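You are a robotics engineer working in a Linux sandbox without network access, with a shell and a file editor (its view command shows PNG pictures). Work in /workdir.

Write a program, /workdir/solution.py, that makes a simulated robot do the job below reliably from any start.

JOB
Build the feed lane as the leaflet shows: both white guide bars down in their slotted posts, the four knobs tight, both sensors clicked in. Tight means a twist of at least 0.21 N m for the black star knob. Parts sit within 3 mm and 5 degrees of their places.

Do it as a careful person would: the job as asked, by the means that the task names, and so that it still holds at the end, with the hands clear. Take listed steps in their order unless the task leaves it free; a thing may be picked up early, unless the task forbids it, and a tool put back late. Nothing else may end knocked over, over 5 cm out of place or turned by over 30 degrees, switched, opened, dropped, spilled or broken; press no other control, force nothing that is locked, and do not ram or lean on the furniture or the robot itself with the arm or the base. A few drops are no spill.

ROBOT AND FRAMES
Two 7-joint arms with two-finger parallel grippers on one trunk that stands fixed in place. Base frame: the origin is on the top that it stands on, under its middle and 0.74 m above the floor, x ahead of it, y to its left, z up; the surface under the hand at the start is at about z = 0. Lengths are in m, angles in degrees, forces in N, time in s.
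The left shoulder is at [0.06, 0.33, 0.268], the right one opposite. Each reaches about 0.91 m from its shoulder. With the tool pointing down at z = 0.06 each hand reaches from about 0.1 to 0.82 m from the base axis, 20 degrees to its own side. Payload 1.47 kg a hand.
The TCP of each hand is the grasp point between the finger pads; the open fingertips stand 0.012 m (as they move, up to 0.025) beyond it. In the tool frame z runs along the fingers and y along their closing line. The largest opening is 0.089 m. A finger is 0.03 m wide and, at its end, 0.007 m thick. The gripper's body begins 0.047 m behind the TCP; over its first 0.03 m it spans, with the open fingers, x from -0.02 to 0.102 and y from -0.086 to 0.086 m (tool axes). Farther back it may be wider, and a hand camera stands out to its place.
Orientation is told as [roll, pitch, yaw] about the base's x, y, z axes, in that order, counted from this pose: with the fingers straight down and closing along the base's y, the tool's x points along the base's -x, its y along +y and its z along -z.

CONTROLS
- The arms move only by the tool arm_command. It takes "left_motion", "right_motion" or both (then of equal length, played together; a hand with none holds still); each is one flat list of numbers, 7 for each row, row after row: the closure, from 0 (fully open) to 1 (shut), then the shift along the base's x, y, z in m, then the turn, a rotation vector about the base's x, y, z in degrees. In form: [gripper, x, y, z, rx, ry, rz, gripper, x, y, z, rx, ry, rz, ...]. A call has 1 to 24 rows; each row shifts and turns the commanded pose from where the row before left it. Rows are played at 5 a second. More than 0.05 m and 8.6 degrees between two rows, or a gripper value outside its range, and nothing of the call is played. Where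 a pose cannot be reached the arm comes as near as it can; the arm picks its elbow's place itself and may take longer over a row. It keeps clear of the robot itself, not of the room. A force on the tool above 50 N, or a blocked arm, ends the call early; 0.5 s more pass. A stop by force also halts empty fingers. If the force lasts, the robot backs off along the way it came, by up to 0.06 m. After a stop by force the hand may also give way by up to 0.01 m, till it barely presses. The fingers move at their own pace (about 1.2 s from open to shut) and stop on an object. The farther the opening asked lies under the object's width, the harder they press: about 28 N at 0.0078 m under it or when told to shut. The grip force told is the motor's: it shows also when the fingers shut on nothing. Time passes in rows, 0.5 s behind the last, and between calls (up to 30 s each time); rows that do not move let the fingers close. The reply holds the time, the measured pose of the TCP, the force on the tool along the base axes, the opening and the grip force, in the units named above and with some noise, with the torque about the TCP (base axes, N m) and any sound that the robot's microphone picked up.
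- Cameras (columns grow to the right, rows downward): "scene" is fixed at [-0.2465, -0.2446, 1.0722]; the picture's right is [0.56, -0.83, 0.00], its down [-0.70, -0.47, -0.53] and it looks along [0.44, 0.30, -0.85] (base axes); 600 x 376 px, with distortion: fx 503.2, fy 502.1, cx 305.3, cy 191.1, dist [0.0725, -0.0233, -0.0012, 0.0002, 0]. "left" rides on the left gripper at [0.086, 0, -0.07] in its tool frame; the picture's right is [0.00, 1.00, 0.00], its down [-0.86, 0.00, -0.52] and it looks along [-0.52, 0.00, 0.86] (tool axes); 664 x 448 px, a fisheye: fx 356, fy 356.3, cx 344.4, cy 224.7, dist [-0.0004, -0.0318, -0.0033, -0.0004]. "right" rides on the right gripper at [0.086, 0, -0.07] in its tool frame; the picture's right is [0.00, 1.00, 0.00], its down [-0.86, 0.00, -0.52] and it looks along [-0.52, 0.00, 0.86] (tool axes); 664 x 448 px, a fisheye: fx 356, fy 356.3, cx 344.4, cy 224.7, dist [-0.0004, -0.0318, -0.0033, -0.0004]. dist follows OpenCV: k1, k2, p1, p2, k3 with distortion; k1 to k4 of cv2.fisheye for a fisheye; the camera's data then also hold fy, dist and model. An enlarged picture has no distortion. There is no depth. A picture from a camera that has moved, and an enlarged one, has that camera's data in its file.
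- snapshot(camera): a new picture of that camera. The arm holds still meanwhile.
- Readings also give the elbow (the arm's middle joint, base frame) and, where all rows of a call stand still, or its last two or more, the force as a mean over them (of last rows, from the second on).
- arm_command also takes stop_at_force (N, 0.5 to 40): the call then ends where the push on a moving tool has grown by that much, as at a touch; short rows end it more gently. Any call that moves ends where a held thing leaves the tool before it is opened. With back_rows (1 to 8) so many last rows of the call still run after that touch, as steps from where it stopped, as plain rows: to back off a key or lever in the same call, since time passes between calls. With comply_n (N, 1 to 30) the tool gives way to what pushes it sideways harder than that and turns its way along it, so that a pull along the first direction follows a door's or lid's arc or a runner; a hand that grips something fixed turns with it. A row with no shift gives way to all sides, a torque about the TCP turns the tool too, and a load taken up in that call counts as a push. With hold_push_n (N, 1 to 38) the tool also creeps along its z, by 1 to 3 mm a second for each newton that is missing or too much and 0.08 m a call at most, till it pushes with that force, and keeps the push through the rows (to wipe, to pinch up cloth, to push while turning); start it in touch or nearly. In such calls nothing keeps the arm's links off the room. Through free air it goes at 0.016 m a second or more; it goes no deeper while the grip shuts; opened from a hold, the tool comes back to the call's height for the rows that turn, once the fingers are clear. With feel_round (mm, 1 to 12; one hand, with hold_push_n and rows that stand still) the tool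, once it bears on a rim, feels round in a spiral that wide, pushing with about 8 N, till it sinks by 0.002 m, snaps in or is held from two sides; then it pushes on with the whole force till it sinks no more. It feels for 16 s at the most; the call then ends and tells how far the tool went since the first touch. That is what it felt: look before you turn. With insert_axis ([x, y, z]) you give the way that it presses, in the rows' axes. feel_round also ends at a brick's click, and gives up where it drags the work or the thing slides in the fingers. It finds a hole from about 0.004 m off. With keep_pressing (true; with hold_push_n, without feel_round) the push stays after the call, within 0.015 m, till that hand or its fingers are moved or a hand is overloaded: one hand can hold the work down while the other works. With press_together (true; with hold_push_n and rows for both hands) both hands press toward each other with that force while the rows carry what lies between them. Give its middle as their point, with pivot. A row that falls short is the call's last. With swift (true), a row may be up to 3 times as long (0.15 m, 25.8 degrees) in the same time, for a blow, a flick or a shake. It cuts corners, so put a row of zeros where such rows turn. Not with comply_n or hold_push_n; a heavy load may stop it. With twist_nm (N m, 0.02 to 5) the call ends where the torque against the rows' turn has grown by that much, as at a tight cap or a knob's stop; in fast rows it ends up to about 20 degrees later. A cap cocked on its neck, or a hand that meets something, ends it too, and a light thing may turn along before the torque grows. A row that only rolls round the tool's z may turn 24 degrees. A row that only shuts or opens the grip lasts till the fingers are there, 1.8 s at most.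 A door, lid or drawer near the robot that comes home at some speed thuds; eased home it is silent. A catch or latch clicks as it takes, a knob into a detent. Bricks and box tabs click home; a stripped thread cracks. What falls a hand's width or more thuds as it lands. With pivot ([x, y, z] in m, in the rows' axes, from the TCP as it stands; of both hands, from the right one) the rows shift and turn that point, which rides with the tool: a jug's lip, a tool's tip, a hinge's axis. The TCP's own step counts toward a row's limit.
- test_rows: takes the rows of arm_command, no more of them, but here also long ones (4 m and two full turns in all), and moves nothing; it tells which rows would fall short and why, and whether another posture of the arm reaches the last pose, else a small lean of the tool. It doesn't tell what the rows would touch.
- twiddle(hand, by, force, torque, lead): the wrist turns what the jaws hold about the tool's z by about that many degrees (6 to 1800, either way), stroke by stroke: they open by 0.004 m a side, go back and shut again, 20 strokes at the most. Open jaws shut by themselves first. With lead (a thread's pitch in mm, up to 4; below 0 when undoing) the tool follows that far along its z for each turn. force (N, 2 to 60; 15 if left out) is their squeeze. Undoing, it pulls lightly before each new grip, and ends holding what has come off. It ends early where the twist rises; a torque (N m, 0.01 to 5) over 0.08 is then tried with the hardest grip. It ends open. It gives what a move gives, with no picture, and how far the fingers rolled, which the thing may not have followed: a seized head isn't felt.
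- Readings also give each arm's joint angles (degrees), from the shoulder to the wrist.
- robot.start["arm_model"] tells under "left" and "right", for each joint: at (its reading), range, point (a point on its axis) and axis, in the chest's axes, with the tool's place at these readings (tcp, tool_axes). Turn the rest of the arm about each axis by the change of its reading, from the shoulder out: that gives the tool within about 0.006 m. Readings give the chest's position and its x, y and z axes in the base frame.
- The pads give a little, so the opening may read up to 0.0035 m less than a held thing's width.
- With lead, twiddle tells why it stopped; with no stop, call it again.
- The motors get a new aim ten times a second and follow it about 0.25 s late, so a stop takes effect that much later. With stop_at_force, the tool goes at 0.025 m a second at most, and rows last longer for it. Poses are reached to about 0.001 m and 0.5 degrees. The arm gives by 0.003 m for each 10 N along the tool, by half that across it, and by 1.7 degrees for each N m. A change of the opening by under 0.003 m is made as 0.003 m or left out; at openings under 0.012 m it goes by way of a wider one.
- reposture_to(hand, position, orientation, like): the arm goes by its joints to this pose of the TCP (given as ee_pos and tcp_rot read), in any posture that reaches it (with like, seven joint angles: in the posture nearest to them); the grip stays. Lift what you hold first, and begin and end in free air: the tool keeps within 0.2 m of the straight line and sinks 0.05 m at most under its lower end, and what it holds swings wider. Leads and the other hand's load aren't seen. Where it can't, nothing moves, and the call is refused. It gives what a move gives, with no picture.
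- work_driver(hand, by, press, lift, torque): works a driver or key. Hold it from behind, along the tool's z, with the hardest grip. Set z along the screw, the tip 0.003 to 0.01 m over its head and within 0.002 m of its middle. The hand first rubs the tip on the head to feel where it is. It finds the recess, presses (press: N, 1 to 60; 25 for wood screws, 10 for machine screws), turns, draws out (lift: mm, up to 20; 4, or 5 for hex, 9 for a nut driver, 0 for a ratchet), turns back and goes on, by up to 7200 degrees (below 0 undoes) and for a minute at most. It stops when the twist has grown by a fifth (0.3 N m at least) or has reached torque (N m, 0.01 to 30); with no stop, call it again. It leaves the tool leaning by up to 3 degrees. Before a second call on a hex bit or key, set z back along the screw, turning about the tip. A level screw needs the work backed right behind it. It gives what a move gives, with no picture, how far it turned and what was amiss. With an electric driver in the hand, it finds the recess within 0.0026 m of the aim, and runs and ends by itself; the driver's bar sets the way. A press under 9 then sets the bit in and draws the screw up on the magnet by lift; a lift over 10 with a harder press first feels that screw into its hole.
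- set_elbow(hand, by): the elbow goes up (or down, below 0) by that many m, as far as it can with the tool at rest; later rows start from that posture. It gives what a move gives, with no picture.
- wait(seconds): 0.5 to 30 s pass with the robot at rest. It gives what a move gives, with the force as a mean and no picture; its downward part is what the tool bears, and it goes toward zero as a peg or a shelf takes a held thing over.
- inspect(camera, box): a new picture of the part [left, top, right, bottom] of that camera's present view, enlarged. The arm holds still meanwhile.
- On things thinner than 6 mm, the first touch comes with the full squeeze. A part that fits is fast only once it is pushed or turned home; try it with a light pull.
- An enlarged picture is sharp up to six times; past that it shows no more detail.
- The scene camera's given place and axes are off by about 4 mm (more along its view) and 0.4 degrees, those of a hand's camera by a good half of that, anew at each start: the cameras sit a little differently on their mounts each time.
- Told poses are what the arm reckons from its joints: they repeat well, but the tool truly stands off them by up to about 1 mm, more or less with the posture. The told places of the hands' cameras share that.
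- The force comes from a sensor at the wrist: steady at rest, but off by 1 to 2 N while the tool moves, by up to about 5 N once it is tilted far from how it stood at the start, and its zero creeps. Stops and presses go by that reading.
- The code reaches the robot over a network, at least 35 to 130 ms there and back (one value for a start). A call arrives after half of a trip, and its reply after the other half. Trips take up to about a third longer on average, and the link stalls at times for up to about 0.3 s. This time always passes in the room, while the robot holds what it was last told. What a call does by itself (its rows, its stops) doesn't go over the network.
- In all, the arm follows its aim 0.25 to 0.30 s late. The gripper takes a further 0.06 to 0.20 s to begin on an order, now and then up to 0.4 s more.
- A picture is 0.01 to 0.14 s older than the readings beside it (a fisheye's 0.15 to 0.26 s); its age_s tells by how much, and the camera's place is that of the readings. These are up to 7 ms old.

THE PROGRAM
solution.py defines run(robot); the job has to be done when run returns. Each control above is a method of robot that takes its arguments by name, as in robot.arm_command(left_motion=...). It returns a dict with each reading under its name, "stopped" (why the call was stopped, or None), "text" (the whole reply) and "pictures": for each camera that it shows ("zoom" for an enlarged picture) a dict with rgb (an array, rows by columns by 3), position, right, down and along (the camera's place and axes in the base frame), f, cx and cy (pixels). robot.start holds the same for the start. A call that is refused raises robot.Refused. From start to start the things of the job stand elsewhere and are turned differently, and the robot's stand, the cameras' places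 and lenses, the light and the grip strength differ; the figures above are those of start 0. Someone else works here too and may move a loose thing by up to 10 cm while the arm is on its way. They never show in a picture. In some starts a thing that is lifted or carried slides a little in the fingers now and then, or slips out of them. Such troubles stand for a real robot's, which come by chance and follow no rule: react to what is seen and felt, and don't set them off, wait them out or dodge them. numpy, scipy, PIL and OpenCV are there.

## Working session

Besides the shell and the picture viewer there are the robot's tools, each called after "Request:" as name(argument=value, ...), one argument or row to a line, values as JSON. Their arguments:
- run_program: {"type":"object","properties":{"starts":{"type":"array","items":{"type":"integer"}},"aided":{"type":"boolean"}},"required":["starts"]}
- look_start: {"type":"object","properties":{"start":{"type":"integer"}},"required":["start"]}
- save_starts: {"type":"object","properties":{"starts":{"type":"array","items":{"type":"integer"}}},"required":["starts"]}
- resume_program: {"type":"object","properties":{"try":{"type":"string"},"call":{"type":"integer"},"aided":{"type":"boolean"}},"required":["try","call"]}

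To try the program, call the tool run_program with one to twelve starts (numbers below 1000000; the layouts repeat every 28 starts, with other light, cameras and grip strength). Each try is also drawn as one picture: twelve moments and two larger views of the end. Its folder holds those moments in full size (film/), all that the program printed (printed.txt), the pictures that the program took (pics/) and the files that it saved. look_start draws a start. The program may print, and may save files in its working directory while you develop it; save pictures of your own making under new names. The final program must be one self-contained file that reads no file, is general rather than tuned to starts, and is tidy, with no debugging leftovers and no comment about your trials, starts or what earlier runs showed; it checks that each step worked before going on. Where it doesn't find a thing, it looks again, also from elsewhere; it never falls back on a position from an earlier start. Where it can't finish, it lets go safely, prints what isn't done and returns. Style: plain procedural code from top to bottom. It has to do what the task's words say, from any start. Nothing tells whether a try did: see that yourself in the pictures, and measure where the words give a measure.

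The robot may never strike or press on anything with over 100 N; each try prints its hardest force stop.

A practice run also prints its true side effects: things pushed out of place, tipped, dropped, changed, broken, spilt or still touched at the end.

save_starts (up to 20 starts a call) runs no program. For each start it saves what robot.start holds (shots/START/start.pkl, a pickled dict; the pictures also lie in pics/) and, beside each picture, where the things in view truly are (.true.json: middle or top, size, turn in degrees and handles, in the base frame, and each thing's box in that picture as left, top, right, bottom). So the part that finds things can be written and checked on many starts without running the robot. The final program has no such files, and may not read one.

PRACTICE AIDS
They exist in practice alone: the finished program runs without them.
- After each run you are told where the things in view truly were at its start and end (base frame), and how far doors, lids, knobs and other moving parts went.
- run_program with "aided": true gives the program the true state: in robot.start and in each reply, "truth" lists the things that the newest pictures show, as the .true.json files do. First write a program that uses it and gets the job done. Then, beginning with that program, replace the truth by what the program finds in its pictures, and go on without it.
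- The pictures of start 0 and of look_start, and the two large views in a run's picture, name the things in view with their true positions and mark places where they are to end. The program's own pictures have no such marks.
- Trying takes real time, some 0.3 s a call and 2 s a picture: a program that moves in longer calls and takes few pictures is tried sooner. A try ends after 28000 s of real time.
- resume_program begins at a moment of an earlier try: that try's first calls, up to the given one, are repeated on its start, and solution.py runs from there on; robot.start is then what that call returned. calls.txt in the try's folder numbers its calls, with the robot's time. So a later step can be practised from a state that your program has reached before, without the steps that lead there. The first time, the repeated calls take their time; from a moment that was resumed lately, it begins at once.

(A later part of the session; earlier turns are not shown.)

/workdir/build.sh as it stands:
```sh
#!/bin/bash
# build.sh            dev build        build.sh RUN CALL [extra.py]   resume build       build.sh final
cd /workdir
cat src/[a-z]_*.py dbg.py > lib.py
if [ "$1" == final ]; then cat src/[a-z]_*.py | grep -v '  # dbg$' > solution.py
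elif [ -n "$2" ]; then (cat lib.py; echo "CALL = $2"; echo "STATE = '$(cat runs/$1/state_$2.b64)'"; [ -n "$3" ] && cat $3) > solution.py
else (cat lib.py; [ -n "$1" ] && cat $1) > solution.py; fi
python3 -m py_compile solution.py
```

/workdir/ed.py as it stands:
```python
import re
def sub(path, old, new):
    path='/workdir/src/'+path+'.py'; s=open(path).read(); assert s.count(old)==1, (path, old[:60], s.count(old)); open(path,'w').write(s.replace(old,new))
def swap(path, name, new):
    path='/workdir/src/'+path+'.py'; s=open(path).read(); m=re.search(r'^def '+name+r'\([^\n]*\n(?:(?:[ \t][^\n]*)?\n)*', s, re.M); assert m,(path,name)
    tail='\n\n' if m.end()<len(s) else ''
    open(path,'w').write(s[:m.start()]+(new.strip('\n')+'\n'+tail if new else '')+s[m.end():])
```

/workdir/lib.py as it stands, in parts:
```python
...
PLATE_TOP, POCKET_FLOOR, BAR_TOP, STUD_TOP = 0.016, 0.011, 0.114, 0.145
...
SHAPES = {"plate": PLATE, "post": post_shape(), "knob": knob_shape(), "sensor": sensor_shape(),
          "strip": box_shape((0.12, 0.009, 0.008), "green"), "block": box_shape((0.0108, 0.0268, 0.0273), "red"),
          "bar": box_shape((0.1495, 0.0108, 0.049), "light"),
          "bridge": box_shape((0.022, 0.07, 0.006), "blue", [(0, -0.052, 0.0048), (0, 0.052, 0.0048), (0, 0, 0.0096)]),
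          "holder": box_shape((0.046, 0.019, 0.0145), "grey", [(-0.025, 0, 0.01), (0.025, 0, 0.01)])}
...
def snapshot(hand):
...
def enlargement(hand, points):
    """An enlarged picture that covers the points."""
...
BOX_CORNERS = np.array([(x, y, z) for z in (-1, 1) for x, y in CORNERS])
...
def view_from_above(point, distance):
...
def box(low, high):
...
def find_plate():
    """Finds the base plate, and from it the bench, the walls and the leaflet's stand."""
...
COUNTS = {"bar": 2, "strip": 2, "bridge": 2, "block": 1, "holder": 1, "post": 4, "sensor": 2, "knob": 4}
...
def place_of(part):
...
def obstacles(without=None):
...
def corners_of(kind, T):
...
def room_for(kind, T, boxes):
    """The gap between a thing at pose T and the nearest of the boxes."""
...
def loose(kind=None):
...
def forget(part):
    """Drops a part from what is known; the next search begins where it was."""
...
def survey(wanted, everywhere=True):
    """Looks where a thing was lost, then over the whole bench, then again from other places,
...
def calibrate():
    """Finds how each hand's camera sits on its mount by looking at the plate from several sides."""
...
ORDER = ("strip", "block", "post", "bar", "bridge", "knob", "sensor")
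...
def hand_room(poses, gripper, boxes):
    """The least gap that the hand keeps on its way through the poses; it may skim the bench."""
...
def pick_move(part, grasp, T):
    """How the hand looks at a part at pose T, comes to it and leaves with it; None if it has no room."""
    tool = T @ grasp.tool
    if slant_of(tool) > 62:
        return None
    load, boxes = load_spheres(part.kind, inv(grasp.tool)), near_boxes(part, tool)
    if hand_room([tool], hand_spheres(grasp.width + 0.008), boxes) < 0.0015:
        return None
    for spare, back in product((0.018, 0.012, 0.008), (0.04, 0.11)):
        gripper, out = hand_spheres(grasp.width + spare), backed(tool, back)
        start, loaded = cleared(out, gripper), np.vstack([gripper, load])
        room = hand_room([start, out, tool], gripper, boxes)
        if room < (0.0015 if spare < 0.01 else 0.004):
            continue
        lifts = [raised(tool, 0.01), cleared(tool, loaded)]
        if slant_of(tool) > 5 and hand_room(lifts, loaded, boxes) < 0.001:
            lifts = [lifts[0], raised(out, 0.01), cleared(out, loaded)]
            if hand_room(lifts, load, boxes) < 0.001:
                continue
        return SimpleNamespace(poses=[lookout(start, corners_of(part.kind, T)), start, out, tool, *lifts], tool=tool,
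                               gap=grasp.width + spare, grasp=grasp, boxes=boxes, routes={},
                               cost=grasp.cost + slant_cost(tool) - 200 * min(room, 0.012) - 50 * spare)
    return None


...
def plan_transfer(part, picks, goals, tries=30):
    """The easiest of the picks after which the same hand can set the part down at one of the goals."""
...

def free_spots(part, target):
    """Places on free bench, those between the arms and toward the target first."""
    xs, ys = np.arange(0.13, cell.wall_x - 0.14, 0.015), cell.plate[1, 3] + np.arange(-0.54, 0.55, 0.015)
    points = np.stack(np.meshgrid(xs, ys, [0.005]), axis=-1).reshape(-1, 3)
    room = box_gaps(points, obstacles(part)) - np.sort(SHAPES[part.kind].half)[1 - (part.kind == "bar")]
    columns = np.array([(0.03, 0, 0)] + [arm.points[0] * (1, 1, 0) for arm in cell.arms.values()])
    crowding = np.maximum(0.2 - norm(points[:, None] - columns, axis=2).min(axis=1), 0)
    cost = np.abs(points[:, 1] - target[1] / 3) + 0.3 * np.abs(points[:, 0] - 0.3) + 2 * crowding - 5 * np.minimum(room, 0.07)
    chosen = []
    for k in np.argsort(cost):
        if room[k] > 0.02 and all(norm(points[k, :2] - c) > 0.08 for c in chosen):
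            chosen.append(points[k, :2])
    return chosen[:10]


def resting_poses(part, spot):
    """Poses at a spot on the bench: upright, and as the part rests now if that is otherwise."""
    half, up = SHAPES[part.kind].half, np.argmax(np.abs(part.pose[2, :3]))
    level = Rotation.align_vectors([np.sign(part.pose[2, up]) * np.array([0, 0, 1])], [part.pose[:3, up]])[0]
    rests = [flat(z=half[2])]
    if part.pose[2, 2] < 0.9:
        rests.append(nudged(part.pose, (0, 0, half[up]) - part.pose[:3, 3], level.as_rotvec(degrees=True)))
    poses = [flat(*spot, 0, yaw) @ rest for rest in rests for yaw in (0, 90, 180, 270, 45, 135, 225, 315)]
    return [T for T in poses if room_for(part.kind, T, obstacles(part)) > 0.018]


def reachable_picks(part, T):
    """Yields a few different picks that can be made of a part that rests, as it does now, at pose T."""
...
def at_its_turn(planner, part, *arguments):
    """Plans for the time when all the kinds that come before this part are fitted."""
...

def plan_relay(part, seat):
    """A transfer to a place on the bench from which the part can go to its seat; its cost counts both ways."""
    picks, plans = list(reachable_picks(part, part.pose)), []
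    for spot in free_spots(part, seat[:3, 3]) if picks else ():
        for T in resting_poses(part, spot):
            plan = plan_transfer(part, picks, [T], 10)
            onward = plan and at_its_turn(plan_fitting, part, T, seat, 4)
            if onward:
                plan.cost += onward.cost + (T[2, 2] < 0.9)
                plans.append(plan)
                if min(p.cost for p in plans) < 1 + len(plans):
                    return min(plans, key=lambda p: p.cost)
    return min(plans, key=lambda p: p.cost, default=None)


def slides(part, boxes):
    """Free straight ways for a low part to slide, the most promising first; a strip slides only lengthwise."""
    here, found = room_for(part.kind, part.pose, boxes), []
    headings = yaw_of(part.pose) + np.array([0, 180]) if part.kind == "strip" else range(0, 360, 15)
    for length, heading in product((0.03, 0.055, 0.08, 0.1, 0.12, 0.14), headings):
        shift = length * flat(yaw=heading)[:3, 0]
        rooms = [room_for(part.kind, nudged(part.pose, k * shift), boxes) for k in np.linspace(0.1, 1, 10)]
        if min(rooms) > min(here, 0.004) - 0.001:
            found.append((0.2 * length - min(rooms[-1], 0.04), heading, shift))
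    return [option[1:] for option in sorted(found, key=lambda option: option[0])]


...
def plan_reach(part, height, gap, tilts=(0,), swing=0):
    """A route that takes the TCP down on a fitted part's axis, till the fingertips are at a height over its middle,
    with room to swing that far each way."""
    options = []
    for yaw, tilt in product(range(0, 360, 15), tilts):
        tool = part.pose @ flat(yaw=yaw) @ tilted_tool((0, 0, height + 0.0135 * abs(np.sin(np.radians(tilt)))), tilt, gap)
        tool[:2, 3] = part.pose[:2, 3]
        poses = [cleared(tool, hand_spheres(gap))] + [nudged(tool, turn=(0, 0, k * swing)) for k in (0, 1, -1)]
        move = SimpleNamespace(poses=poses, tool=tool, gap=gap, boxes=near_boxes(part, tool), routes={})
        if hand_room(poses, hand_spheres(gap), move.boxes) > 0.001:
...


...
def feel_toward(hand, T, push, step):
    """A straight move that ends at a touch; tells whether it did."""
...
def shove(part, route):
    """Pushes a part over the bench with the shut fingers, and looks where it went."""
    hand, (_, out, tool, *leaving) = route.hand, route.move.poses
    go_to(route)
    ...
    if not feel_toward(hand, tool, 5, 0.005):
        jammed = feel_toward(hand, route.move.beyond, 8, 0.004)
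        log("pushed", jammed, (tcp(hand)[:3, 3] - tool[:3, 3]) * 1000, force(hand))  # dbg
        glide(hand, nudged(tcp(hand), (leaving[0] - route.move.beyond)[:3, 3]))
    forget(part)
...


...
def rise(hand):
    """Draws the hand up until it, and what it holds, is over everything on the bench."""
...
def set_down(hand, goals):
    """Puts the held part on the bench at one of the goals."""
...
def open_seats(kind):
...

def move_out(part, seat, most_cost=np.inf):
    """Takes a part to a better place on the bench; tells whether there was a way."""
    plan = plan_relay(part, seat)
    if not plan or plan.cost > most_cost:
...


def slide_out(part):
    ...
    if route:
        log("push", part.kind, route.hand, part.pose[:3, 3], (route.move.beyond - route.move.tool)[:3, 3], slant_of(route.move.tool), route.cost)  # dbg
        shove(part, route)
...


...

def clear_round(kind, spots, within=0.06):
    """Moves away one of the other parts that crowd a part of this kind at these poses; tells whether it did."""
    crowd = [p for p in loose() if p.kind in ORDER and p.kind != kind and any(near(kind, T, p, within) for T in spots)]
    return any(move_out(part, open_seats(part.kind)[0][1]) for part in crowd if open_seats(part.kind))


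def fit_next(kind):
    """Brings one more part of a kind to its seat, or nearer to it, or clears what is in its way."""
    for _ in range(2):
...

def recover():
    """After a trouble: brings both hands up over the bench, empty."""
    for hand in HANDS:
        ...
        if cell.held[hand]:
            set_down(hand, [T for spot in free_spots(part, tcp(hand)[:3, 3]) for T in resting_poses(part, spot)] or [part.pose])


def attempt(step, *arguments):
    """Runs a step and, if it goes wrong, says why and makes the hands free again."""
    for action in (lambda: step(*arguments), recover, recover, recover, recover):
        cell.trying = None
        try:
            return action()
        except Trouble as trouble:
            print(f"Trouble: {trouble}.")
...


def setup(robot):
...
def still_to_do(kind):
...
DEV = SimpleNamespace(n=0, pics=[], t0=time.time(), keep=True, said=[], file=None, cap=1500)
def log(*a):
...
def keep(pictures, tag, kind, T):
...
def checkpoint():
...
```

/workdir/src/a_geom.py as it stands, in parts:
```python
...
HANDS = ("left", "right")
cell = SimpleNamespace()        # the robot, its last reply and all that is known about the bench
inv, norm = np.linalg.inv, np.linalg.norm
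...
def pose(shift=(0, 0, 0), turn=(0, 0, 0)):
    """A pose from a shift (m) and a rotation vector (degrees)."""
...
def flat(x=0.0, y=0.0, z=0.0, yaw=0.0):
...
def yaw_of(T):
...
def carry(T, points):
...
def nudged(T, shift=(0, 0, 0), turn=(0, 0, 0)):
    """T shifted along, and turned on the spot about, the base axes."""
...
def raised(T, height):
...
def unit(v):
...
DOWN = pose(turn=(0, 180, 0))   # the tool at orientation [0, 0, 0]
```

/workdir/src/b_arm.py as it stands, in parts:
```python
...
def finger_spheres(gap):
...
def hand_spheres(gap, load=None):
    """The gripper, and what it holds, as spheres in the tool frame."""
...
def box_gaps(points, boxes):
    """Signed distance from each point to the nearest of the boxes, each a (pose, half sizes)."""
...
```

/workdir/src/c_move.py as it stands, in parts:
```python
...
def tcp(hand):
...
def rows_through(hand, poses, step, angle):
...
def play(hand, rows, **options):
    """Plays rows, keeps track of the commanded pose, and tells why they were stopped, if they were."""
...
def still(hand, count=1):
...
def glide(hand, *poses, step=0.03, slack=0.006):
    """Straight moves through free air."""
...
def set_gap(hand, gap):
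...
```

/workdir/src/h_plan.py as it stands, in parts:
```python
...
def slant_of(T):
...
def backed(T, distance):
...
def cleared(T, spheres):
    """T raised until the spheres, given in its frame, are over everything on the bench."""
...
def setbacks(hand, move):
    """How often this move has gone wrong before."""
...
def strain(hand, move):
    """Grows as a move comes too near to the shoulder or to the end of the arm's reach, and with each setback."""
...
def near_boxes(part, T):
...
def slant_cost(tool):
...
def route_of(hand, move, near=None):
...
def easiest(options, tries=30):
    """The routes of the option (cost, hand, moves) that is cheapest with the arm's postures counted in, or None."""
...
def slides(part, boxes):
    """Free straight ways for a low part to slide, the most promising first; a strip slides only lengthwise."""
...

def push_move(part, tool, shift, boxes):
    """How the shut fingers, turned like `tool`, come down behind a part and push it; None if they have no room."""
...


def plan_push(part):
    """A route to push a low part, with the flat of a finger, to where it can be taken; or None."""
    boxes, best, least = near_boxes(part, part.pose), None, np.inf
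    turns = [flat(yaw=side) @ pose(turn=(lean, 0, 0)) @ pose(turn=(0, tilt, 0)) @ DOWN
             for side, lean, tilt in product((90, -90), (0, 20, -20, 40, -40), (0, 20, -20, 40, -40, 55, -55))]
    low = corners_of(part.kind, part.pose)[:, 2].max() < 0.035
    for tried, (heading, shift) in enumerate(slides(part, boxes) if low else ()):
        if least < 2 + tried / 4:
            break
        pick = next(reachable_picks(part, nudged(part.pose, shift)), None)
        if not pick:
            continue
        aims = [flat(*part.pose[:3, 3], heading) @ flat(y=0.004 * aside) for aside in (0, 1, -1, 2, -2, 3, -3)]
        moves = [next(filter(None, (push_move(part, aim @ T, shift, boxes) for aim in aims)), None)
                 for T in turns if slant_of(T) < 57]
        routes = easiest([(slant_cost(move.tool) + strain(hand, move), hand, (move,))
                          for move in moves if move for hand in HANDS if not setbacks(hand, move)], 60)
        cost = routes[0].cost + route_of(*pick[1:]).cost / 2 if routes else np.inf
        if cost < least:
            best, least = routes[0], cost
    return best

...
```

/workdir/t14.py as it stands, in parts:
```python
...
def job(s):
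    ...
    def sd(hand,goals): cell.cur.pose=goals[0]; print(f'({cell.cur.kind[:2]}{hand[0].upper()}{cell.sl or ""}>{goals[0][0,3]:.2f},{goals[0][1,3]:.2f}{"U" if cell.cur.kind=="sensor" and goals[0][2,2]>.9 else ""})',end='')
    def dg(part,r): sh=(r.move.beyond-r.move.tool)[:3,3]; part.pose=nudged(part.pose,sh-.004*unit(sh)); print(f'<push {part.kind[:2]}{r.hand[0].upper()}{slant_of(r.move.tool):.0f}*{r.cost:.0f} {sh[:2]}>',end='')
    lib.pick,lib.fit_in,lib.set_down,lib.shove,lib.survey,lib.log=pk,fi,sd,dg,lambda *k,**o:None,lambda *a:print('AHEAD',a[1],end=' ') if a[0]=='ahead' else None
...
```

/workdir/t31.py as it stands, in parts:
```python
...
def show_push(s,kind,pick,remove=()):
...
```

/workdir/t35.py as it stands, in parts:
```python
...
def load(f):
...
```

View /workdir/pics/m1.png

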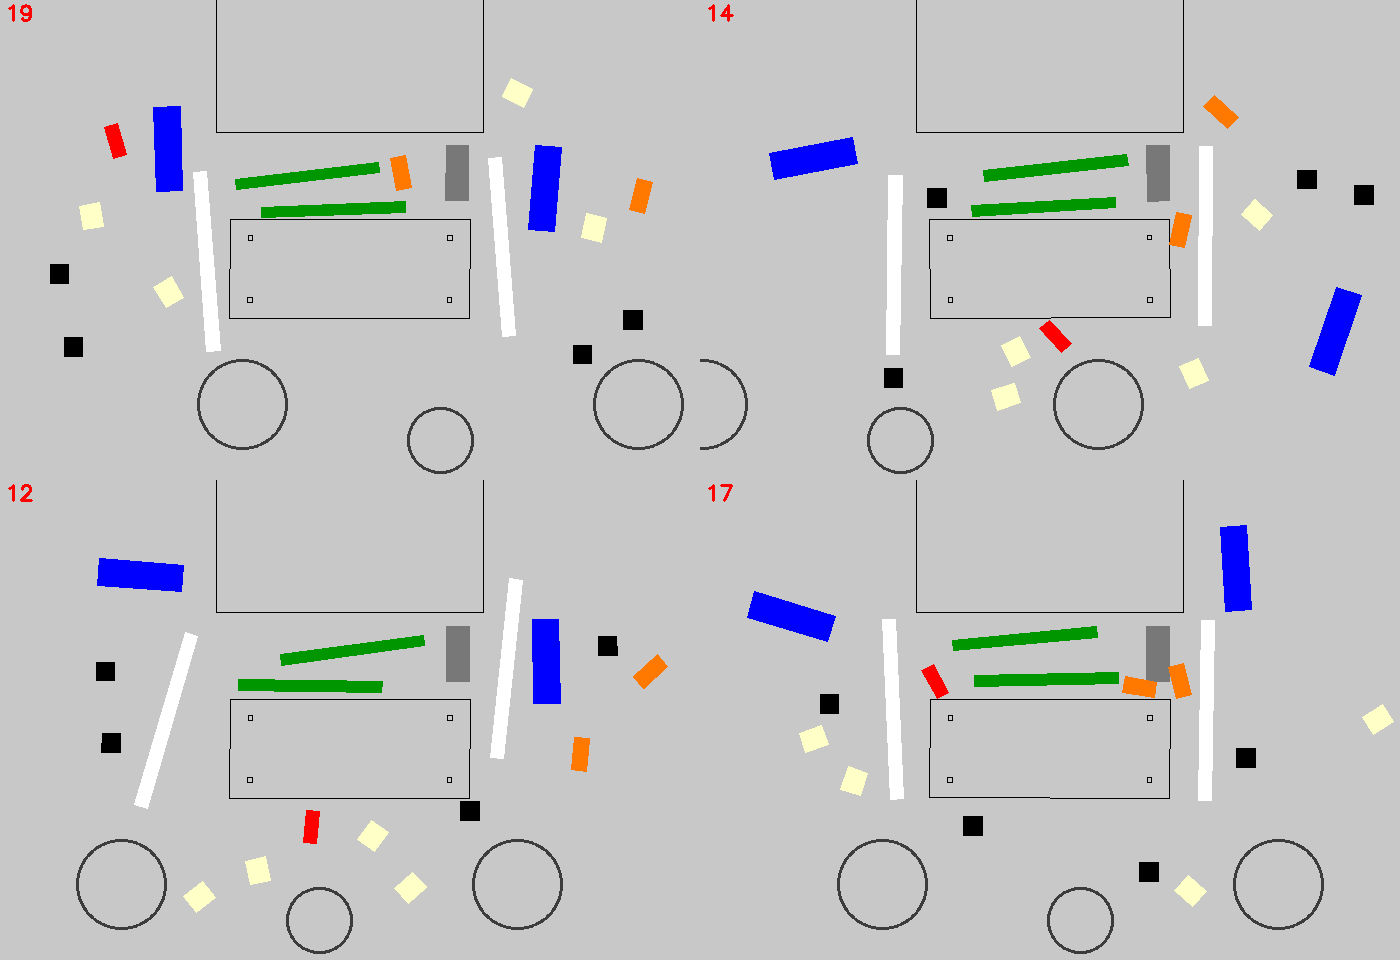

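```bash
cd /workdir; cat > p6.py <<'EOF'
from ed import *
sub('h_plan','''    if hand_room([tool], hand_spheres(grasp.width + 0.008), boxes) < 0.0015:
        return None
    for spare, back in product((0.018, 0.012, 0.008), (0.04, 0.11)):''','''    spares = (0.018, 0.012, 0.008, 0.005)[:4 if part.kind == "strip" else 3]
    if hand_room([tool], hand_spheres(grasp.width + spares[-1]), boxes) < 0.0015:
        return None
    for spare, back in product(spares, (0.04, 0.11)):''')
sub('h_plan','''    headings = yaw_of(part.pose) + np.array([0, 180]) if part.kind == "strip" else range(0, 360, 15)
''','''    lengthwise = [yaw_of(part.pose) + way + skew for way in (0, 180) for skew in (0, 2, -2, 3.5, -3.5)]
    headings = lengthwise if part.kind == "strip" else range(0, 360, 15)
''')
swap('h_plan','free_spots','''
def free_spots(part, target, boxes):
    """Places on the bench that are clear of the boxes, those between the arms and toward the target first."""
    xs, ys = np.arange(0.13, cell.wall_x - 0.14, 0.015), cell.plate[1, 3] + np.arange(-0.54, 0.55, 0.015)
    points = np.stack(np.meshgrid(xs, ys, [0.005]), axis=-1).reshape(-1, 3)
    room = box_gaps(points, boxes) - np.sort(SHAPES[part.kind].half)[1 - (part.kind == "bar")]
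    columns = np.array([(0.03, 0, 0)] + [arm.points[0] * (1, 1, 0) for arm in cell.arms.values()])
    crowding = np.maximum(0.2 - norm(points[:, None] - columns, axis=2).min(axis=1), 0)
    cost = np.abs(points[:, 1] - target[1] / 3) + 0.3 * np.abs(points[:, 0] - 0.3) + 2 * crowding - 5 * np.minimum(room, 0.07)
    chosen = []
    for k in np.argsort(cost):
        if room[k] > 0.02 and all(norm(points[k, :2] - c) > 0.08 for c in chosen):
            chosen.append(points[k, :2])
    return chosen[:10]
''')
swap('h_plan','resting_poses','''
def free_poses(part, target, keep_out=()):
    """Poses on free bench: upright, and as the part rests now if that is otherwise."""
    half, up, boxes = SHAPES[part.kind].half, np.argmax(np.abs(part.pose[2, :3])), obstacles(part) + list(keep_out)
    level = Rotation.align_vectors([np.sign(part.pose[2, up]) * np.array([0, 0, 1])], [part.pose[:3, up]])[0]
    rests = [flat(z=half[2])]
    if part.pose[2, 2] < 0.9:
        rests.append(nudged(part.pose, (0, 0, half[up]) - part.pose[:3, 3], level.as_rotvec(degrees=True)))
    poses = [flat(*spot, 0, yaw) @ rest for spot in free_spots(part, target, boxes)
             for rest in rests for yaw in (0, 90, 180, 270, 45, 135, 225, 315)]
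    return [T for T in poses if room_for(part.kind, T, boxes) > 0.018]
''')
swap('h_plan','plan_relay','''
def plan_relay(part, seat, keep_out):
    """A transfer to a place on the bench from which the part can go to its seat; its cost counts both ways."""
    picks, plans = list(reachable_picks(part, part.pose)), []
    for T in free_poses(part, seat[:3, 3], keep_out) if picks else ():
        plan = plan_transfer(part, picks, [T], 10)
        onward = plan and at_its_turn(plan_fitting, part, T, seat, 4)
        if onward:
            plan.cost += onward.cost + (T[2, 2] < 0.9)
            plans.append(plan)
            if min(p.cost for p in plans) < 1 + len(plans):
                break
    return min(plans, key=lambda p: p.cost, default=None)
''')
sub('i_work','def move_out(part, seat, most_cost=np.inf):','def move_out(part, seat, most_cost=np.inf, keep_out=()):')
sub('i_work','plan = plan_relay(part, seat)','plan = plan_relay(part, seat, keep_out)')
swap('i_work','clear_round','''
def clear_round(kind, spots, within=0.06):
    """Moves away one of the other parts that crowd a part of this kind at these poses; tells whether it did."""
    boxes = [(T, SHAPES[kind].half + within) for T in spots]
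    crowd = sorted(((room_for(p.kind, p.pose, boxes), p) for p in loose() if p.kind in ORDER and p.kind != kind), key=lambda c: c[0])
    return any(move_out(part, open_seats(part.kind)[0][1], keep_out=boxes)
               for room, part in crowd if room < 0 and open_seats(part.kind))
''')
sub('i_work','''            set_down(hand, [T for spot in free_spots(part, tcp(hand)[:3, 3]) for T in resting_poses(part, spot)] or [part.pose])''',
'''            set_down(hand, ([] if put_back else free_poses(part, tcp(hand)[:3, 3])) or [part.pose])''')
sub('i_work','''def recover():
    """After a trouble: brings both hands up over the bench, empty."""''','''def recover(put_back):
    """After a trouble: brings both hands up, empty. What they hold goes to a free place, or back to where it was."""''')
sub('i_work','''    for action in (lambda: step(*arguments), recover, recover, recover, recover):
        cell.trying = None
        try:
            return action()
''','''    for action, given in [(step, arguments)] + [(recover, [put_back]) for put_back in (False, False, True, False, True)]:
        cell.trying = None
        try:
            return action(*given)
''')
EOF
python3 p6.py; ./build.sh
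export OMP_NUM_THREADS=1; (timeout 550 python3 t14.py 19 17 15 > o1.txt 2>&1 &); timeout 550 python3 t14.py 16 18 6 > o2.txt 2>&1; sleep 10; cat o1.txt o2.txt; python3 -c "
import json; d=json.load(open('shots/0/pics/000_scene.true.json')); print(str(d)[:900])"
```

```text
19 stL <push stL40*1 [ 0.003 -0.034]> (stL15>0.45,0.24) stL blL poR poR poL poL15 baL baL brR brL (knL15>0.30,-0.13)[6] knR+r knL+l knL+l[10] (knL15>0.30,-0.13)[4] knR+r seL45+r (seL>0.45,0.11)[5] seL35+l 
17 stL stL blL AHEAD sensor [20]poR poL15 poL15 poL15 AHEAD sensor [20]baR baL brR brL knL+r knL+r knR+l knL+r[7] (seR45>0.30,-0.23) seR45+r !! no sensor can be reached [array([ 0.388, -0.099,  0.013])] [14] 
15 stR stR blR poR poR15 poR poL baR baL brR brL knR+r knR+r[10] knR+r (knL60*6>0.30,0.03)[8] knR+r seR45+r (seR15>0.30,0.03)[5] seR45+r 
16 stL <push stL0*2 [0.001 0.124]> (stL>0.45,0.15) stL blL poR (poR15>0.45,0.11)[6] poL15 poL (poR30*6>0.45,0.06)[7] poL baR baL brR brL knR+r knL+r knL+l <push knL54*3 [-0.034  0.   ]>[28] (knL30*4>0.45,0.11)[17] knL+l[12] seL35+r (seL15*3>0.45,0.11)[10] seL35+l 
18 stR stL blR [5]poR15 poR15 poR poL [4]baR15 baR brR brR knR+r[10] knR+r knL+r (knL15>0.30,0.04)[6] knR+r seR35+r seR35+r 
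6 stR <push stR28*0 [0.005 0.059]> (stR15>0.45,-0.23) stR blR poR poR15 poL poL baR baL brR15*2 brL knR+r knR+r[9] knL+l (knR15>0.30,0.04)[5] knR+l seR36+r seR36*4+l[10] 
{'time_s': 0.0, 'things': [{'name': 'green slide strip', 'centre': [0.367, 0.18, 0.008], 'size': [0.24, 0.018, 0.016], 'yaw': -90.0, 'tilt': 0, 'foot_top_z': [0.0, 0.016], 'box': [259, 142, 341, 192]}, {'name': 'white guide bar', 'centre': [0.233, 0.433, 0.05], 'size': [0.3, 0.022, 0.099], 'yaw': 2.0, 'tilt': 0, 'foot_top_z': [0.0, 0.099], 'box': [172, 96, 227, 177]}, {'name': 'blue bridge', 'centre': [0.428, 0.612, 0.006], 'size': [0.044, 0.14, 0.012], 'yaw': 104.0, 'tilt': 0, 'foot_top_z': [0.0, 0.012], 'box': [177, 64, 204, 90]}, {'name': 'green slide strip', 'centre': [0.417, 0.207, 0.008], 'size': [0.24, 0.018, 0.016], 'yaw': -85.0, 'tilt': 0, 'foot_top_z': [0.0, 0.016], 'box': [261, 127, 343, 170]}, {'name': 'white guide bar', 'centre': [0.269, -0.054, 0.05], 'size': [0.3, 0.022, 0.099], 'yaw': -8.0, 'tilt': 0, 'foot_top_z': [0.0, 0.099], 'box': [313, 177, 405, 287]}, {'name': 'blu
```

```bash
cd /workdir; cat > p7.py <<'EOF'
from ed import *
swap('h_plan','push_start','') if 'def push_start' in open('/workdir/src/h_plan.py').read() else 0
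swap('h_plan','push_move','''
def push_starts(part, heading, boxes):
    """Where the shut fingers can stand behind a part to push it that way, and a cost for each. They push with
    the flat of a finger or, if need be, with their edges; near the bench or, if need be, from over the plate."""
    gripper, steps, body = hand_spheres(0), np.arange(0.15, 0, -0.002), [(part.pose, SHAPES[part.kind].half)]
    inward, fingers, found = flat(yaw=heading)[:3, 0], finger_spheres(0)[:14], []
    manners = [(90, 0.003, 0), (0, 0.003, 2), (90, PLATE_TOP + 0.0025, 3)][:1 if part.kind == "strip" else 3]
    for (side, level, cost), flip, lean, tilt in product(manners, (0, 180), (0, 20, -20, 40, -40), (0, 20, -20, 40, -40, 55, -55)):
        tool = flat(*part.pose[:2, 3], 0, heading + side + flip) @ pose(turn=(lean, 0, 0)) @ pose(turn=(0, tilt, 0)) @ DOWN
        if slant_of(tool) > 57:
            continue
        tool = raised(tool, level - (carry(tool, gripper[:, :3])[:, 2] - gripper[:, 3]).min())
        tool = nudged(tool, -tool[:3, 2] * (1, 1, 0) * (level + 0.009 - tool[2, 3]) / tool[2, 2])
        for aside in 0.004 * np.array([0, 1, -1, 2, -2, 3, -3]):
            T = nudged(tool, aside * np.cross(inward, (0, 0, 1)))
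            swept = np.vstack([carry(backed(T, back), gripper[:, :3]) for back in (0, 0.015, 0.03, 0.045)])
            gaps = (box_gaps(swept - steps[:, None, None] * inward, body) - np.tile(gripper[:, 3], 4)).min(axis=1)
            T = nudged(T, -inward * steps[np.cumprod(gaps > 0.004).sum() - 1])
            if (box_gaps(carry(T, fingers[:, :3]), body) - fingers[:, 3]).min() > 0.02:
                break
            if hand_room([T], gripper, boxes) > 0.002:
                found.append((cost + slant_cost(T) + 100 * abs(aside), T))
                break
    return found


def push_move(tool, shift, boxes):
    """How the shut fingers come down to a pose, go on by a shift and leave; None if they have no room."""
    gripper, out = hand_spheres(0), backed(tool, 0.045)
    poses = [cleared(out, gripper), out, tool, *(nudged(T, shift) for T in (tool, out, cleared(out, gripper)))]
    return None if hand_room(poses, gripper, boxes) < 0.002 else SimpleNamespace(
        poses=poses, tool=tool, gap=0, boxes=boxes, routes={}, beyond=nudged(tool, shift + 0.004 * unit(shift)))
''')
swap('h_plan','plan_push','''
def plan_push(part):
    """A route to push a low part over the bench to where it can be taken, or None."""
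    boxes, starts, best, least = near_boxes(part, part.pose), {}, None, np.inf
    low = corners_of(part.kind, part.pose)[:, 2].max() < 0.035
    for tried, (heading, shift) in enumerate(slides(part, boxes) if low else ()):
        if least < 4 + tried / 3:
            break
        if heading not in starts:
            starts[heading] = push_starts(part, heading, boxes)
        moves = [(cost, push_move(T, shift, boxes)) for cost, T in starts[heading]]
        options = [(cost + strain(hand, move), hand, (move,))
                   for cost, move in moves if move for hand in HANDS if not setbacks(hand, move)]
        pick = options and next(reachable_picks(part, nudged(part.pose, shift)), None)
        routes = pick and easiest(options, 60)
        if routes:
            cost = next(c for c, move in moves if move is routes[0].move) / 2 + routes[0].cost + route_of(*pick[1:]).cost
            if cost < least:
                best, least = routes[0], cost
    return best
''')
EOF
python3 p7.py; ./build.sh
export OMP_NUM_THREADS=1; sed -i 's/{sh\[:2\]}>/{sh[:2]} tipz {carry(r.move.tool,(0,0,tip_reach(0)))[2]:.3f} z {r.move.tool[:3,2].round(2)} xdot {abs(r.move.tool[:3,0]@unit(sh)):.1f}>/' t14.py; (timeout 570 python3 t14.py 17 7 19 > o1.txt 2>&1 &); timeout 560 python3 t14.py 13 16 6 > o2.txt 2>&1; sleep 10; cat o1.txt o2.txt
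```

```text
17 stL stL blL AHEAD sensor <push seL40*0 [0.032 0.12 ] tipz 0.012 z [-0.17 -0.62 -0.77] xdot 0.8>[17]poR poL15 poL15 poL15 [6]baR baL brR brL knL+r knL+r knR+l knL+r[7] (seR45>0.30,-0.23) seR45+r (seL>0.45,0.07)[12] seL35+l 
7 stR stR blR AHEAD sensor <push seR44*1 [-0.033 -0.009] tipz 0.025 z [-0.49 -0.49 -0.72] xdot 0.2>[32]poR15 poR poR poR baR15 baR15 brR brL knR+r[10] knR*2+r knR+l knL+l seR41+l (seR30*5>0.30,0.04)[16] seR45+r 
19 stL <push stR44*0 [ 0.003 -0.034] tipz 0.009 z [-0.4   0.57 -0.72] xdot 0.2> (stL15>0.45,0.24) stL blL poR poR poL poL15 baL baL brR brL (knL15>0.30,-0.13)[6] knR+r knL+l knL+l[11] (knL15>0.30,-0.13)[4] knR+r seL45+r (seL>0.45,0.11)[5] seL35+l 
13 stR stR blR AHEAD sensor (baR*2>0.42,0.17)AHEAD sensor <push seR40*8 [-0.009  0.033] tipz 0.022 z [-0.17  0.62 -0.77] xdot 0.0>AHEAD sensor (seR45*4>0.45,-0.10U)[93]poR15 poR15 poR poL*2 [7]baL baL brR brR knR+r[10] knR+r knR+l knL+l seR36+r seR+l 
16 stL <push stL0*2 [0.001 0.124] tipz 0.003 z [ 0. -0. -1.] xdot 0.0>[8] (stL>0.45,0.15) stL blL poR (poR15>0.45,0.11)[7] poL15 poL (poR30*6>0.45,0.06)[8] poL baR baL brR brL knR+r knL+r knL+l <push knL44*5 [0.009 0.033] tipz 0.012 z [ 0.09 -0.69 -0.72] xdot 0.8>[64] (knL30>0.45,0.11)[11] knL+l[10] seL35+r (seL15*3>0.45,0.11)[10] seL35+l 
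6 stR <push stR28*0 [0.005 0.059] tipz 0.008 z [-0.31  0.35 -0.88] xdot 0.1>[5] (stR15>0.45,-0.23) stR blR poR poR15 poL poL baR baL brR15*2 brL knR+r knR+r[9] knL+l (knR15>0.30,0.04)[5] knR+l seR36+r seR36*4+l[10] 
```

```bash
cd /workdir; python3 - <<'EOF'
from ed import *
sub('h_plan','''        if slant_of(tool) > 57:
''','''        if slant_of(tool) > 57 or part.kind == "strip" and lean and tilt:       # a corner would steer it aside
''')
EOF
cat > e14.py <<'EOF'
def truth_all():
    return cell.robot.snapshot(camera='scene').get('truth', [])
NAMES = dict(knob='knob', post='post', block='block', bridge='bridge', strip='strip')
def drop_one(part, k):
    opt = next(reachable_picks(part, part.pose), None)
    if not opt: log('no pick', part.kind); return
    hand = opt[1]; pick(part, route_of(hand, opt[2]))
    glide(hand, raised(tcp(hand), -cell.rng.uniform(0.02, 0.07)))
    if k % 2:
        a = cell.rng.uniform(0, 6.28); T = nudged(tcp(hand), turn=(25 * np.cos(a), 25 * np.sin(a), 0))
        play(hand, rows_through(hand, [T], 0.03, 8))
    where = place_of(part)[:3, 3] * (1, 1, 0)
    set_gap(hand, 0.08); forget(part); cell.lost_at = None; play(hand, still(hand, 6)); rise(hand)
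    pic = view_from_above(where, 0.42)
    if not pic: return
    tr = cell.robot.snapshot(camera=pic.hand).get('truth', [])
    tr = tr['things'] if isinstance(tr, dict) else tr
    known = [p.pose[:3, 3] for p in cell.parts if p.kind == part.kind]
    new = [t for t in tr if NAMES[part.kind] in t['name'] and all(norm(np.array(t['centre']) - c) > 0.012 for c in known)]
    if not new: log('DROP not in view', part.kind, where); keep([pic], 'drop', part.kind, pose(where)); return
    t = min(new, key=lambda t: norm(t['centre'] - where)); c = np.array(t['centre'])
    log('DROP', part.kind, where[:2], c, t['yaw'], t['tilt'], t['size'], t['foot_top_z'])
    pics = [pic]
    p2 = view_from_above(c, 0.3)
    if p2: pics += [p2, enlargement(p2.hand, c + (0.05 if part.kind == 'knob' else 0.075) * BOX_CORNERS[:4] * (1, 1, 0))]
    keep(pics, 'drop', part.kind, pose(c))
    DEV.truths.append((DEV.n, part.kind, t))
    big = np.max(SHAPES[part.kind].half); top = t['foot_top_z'][1]
    cell.fixed.append(box((c[0] - big, c[1] - big, 0), (c[0] + big, c[1] + big, top)))
    cell.parts.append(SimpleNamespace(kind=part.kind, pose=flat(*c), seat=9, fast=True, sure=True))
def real_run(robot):
    DEV.truths = []
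    setup(robot); find_plate(); calibrate(); survey(COUNTS); checkpoint()
    for _ in range(10):
        if still_to_do('strip'): attempt(fit_next, 'strip')
    for _ in range(6):
        if attempt(clear_ahead, 'post'): break
    checkpoint()
    try:
        for k, kind in enumerate(['knob', 'post', 'knob', 'knob', 'block', 'post', 'post', 'knob']):
            ps = [p for p in loose(kind)]
            if ps: attempt(drop_one, max(ps, key=lambda p: p.pose[0, 3]), k)
    finally:
        pickle.dump(DEV.truths, open('truths.pkl', 'wb'))
EOF
./build.sh e14.py; export OMP_NUM_THREADS=1; cat > t44.py <<'EOF'
from t31 import *
for s in (19,6,12): show_push(s,'strip',lambda p:p.pose[0,3],('strip',))
EOF
python3 t44.py
```

```text
19 strip [0.384 0.178 0.008] left shift [ 0.003 -0.034] z [-0.064  0.64  -0.766] x [ 0.995  0.099 -0.   ] tips [0.387 0.185 0.006] cost 1.0 [ 41.  26.   2. 122. -28.  67.  68.] 3
6 strip [ 0.384 -0.238  0.008] right shift [0.005 0.059] z [-0.64   0.055 -0.766] x [-0.763  0.065  0.643] tips [ 0.376 -0.376  0.012] cost 1.6 [ -56.   45.   58.  117.  -30.   83. -152.] 3
12 strip [0.39  0.016 0.008] right shift [0.003 0.034] z [-0.  0. -1.] x [ 0.997 -0.074 -0.   ] tips [ 0.387 -0.123  0.003] cost 0.0 [  6.  12.  27. 143. -12.  27.  47.] 1
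```

```bash
cd /workdir; cat > p8.py <<'EOF'
from ed import *
swap('h_plan','push_starts','''
def push_starts(part, heading, boxes):
    """Where the shut fingers can stand behind a part to push it that way: a cost, the pose and the gap to the part.
    They push with the flat of a finger or, if need be, their edges; near the bench or, if need be, from over the plate."""
    gripper, steps, body = hand_spheres(0), np.arange(0.18, 0, -0.002), [(part.pose, SHAPES[part.kind].half)]
    inward, found = flat(yaw=heading)[:3, 0], []

    def gaps(T):
        return box_gaps(carry(T, gripper[:, :3]) - steps[:, None, None] * inward, body) - gripper[:, 3]

    manners = [(90, 0.003, 0), (0, 0.003, 2), (90, PLATE_TOP + 0.0025, 3)][:1 if part.kind == "strip" else 3]
    for (side, level, cost), flip, lean, tilt in product(manners, (0, 180), (0, 20, -20, 40, -40), (0, 20, -20, 40, -40, 55, -55)):
        tool = flat(*part.pose[:2, 3], 0, heading + side + flip) @ pose(turn=(lean, 0, 0)) @ pose(turn=(0, tilt, 0)) @ DOWN
        if slant_of(tool) > 57 or part.kind == "strip" and lean and tilt:       # a corner would steer it aside
            continue
        tool = raised(tool, level - (carry(tool, gripper[:, :3])[:, 2] - gripper[:, 3]).min())
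        tool = nudged(tool, -tool[:3, 2] * (1, 1, 0) * (level + 0.009 - tool[2, 3]) / tool[2, 2])
        for aside in 0.004 * np.array([0, 1, -1, 2, -2, 3, -3]):
            T = nudged(tool, aside * np.cross(inward, (0, 0, 1)))
            touch, sphere = next(iter(np.argwhere(gaps(T) < 0)), (0, 0))
            start = min(np.cumprod(gaps(backed(T, back)).min(axis=1) > 0.003).sum() for back in (0, 0.015, 0.03, 0.045)) - 1
            if start < 0 or not 0 < touch - start < 16 or gripper[sphere, 2] < -0.01:
                break
            T = nudged(T, -inward * steps[start])
            if hand_room([T], gripper, boxes) > 0.002:
                found.append((cost + slant_cost(T) + 100 * abs(aside), T, steps[start] - steps[touch]))
                break
    return found
''')
sub('h_plan',''', routes={}, beyond=nudged(tool, shift + 0.004 * unit(shift)))''',''', routes={})''')
sub('h_plan','''push_move(T, shift, boxes)) for cost, T in starts[heading]]''','''push_move(T, shift + gap * unit(shift), boxes)) for cost, T, gap in starts[heading]]''')
sub('i_work','''    hand, (_, out, tool, *leaving) = route.hand, route.move.poses''','''    hand, (_, out, tool, end, *_) = route.hand, route.move.poses''')
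sub('i_work','''        jammed = feel_toward(hand, route.move.beyond, 8, 0.004)
''','''        jammed = feel_toward(hand, end, 8, 0.004)
''')
sub('i_work','''(leaving[0] - route.move.beyond)[:3, 3]))''','''0.004 * unit((tool - end)[:3, 3])))''')
sub('i_work','(route.move.beyond - route.move.tool)[:3, 3], slant','(route.move.poses[3] - route.move.tool)[:3, 3], route.move.tool[:3, 2], slant')
EOF
python3 p8.py; sed -i 's/r.move.beyond/r.move.poses[3]/' t14.py t31.py; ./build.sh e14.py; export OMP_NUM_THREADS=1; python3 t44.py;  (timeout 500 python3 t14.py 17 7 > o1.txt 2>&1 &); timeout 500 python3 t14.py 13 16 > o2.txt 2>&1; cat o1.txt o2.txt
```

```text
19 strip [0.384 0.178 0.008] left shift [ 0.003 -0.034] z [-0.64  -0.064 -0.766] x [-0.762 -0.076  0.643] tips [0.374 0.313 0.012] cost 1.4 [ -45.   39.   51.  119.  -20.   77. -152.] 2
6 strip [ 0.384 -0.238  0.008] right shift [0.005 0.059] z [-0.64   0.055 -0.766] x [-0.763  0.065  0.643] tips [ 0.376 -0.374  0.012] cost 1.6 [ -56.   46.   58.  117.  -30.   83. -152.] 3
12 strip [0.39  0.016 0.008] right shift [0.003 0.036] z [ 0. -0. -1.] x [-0.997  0.074 -0.   ] tips [ 0.387 -0.123  0.003] cost 0.0 [   4.   12.   29.  144.  -13.   27. -132.] 1
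17 stL stL blL AHEAD sensor <push seL40*0 [0.033 0.122] tipz 0.022 z [-0.17 -0.62 -0.77] xdot 0.0>[17]poR poL15 poL15 poL15 [6]baR baL brR brL knL+r[4] knL+r knR+l knL+r[7] (seR45>0.30,-0.23) seR35+r (seL30>0.45,0.07U)[11] seL+l 
7 stR stR blR AHEAD sensor <push seR44*1 [-0.035 -0.009] tipz 0.025 z [-0.49 -0.49 -0.72] xdot 0.2>[35]poR15 poR poR poR baR15 baR15 brR brL knR+r[9] knR*3+r knR+l knL+l seR41+l (seR30*5>0.30,0.04)[15] seR45+r 
13 stR stR blR AHEAD sensor (baR*2>0.42,0.17)AHEAD sensor <push seR40*9 [-0.009  0.035] tipz 0.022 z [-0.17  0.62 -0.77] xdot 0.0>AHEAD sensor (seR45*4>0.45,-0.10U)[108]poR15 poR15 poR poL*2 [7]baL baL brR brR knR+r[10] knR+r knR+l knL+l seR36+r seR+l 
16 stL <push stL0*2 [0.001 0.126] tipz 0.003 z [ 0. -0. -1.] xdot 0.0>[5] (stL>0.45,0.15) stL blL poR (poR15>0.45,0.11)[7] poL15 poL (poR30*6>0.45,0.06)[7] poL baR baL brR brL knR+r knL+r knL+l <push knL40*5 [-0.034  0.   ] tipz 0.012 z [-0.   -0.64 -0.77] xdot 0.0>[65] (knL30*4>0.45,0.11)[16] knL+l[11] seL35+r (seL15*3>0.45,0.11)[10] seL35+l 
```

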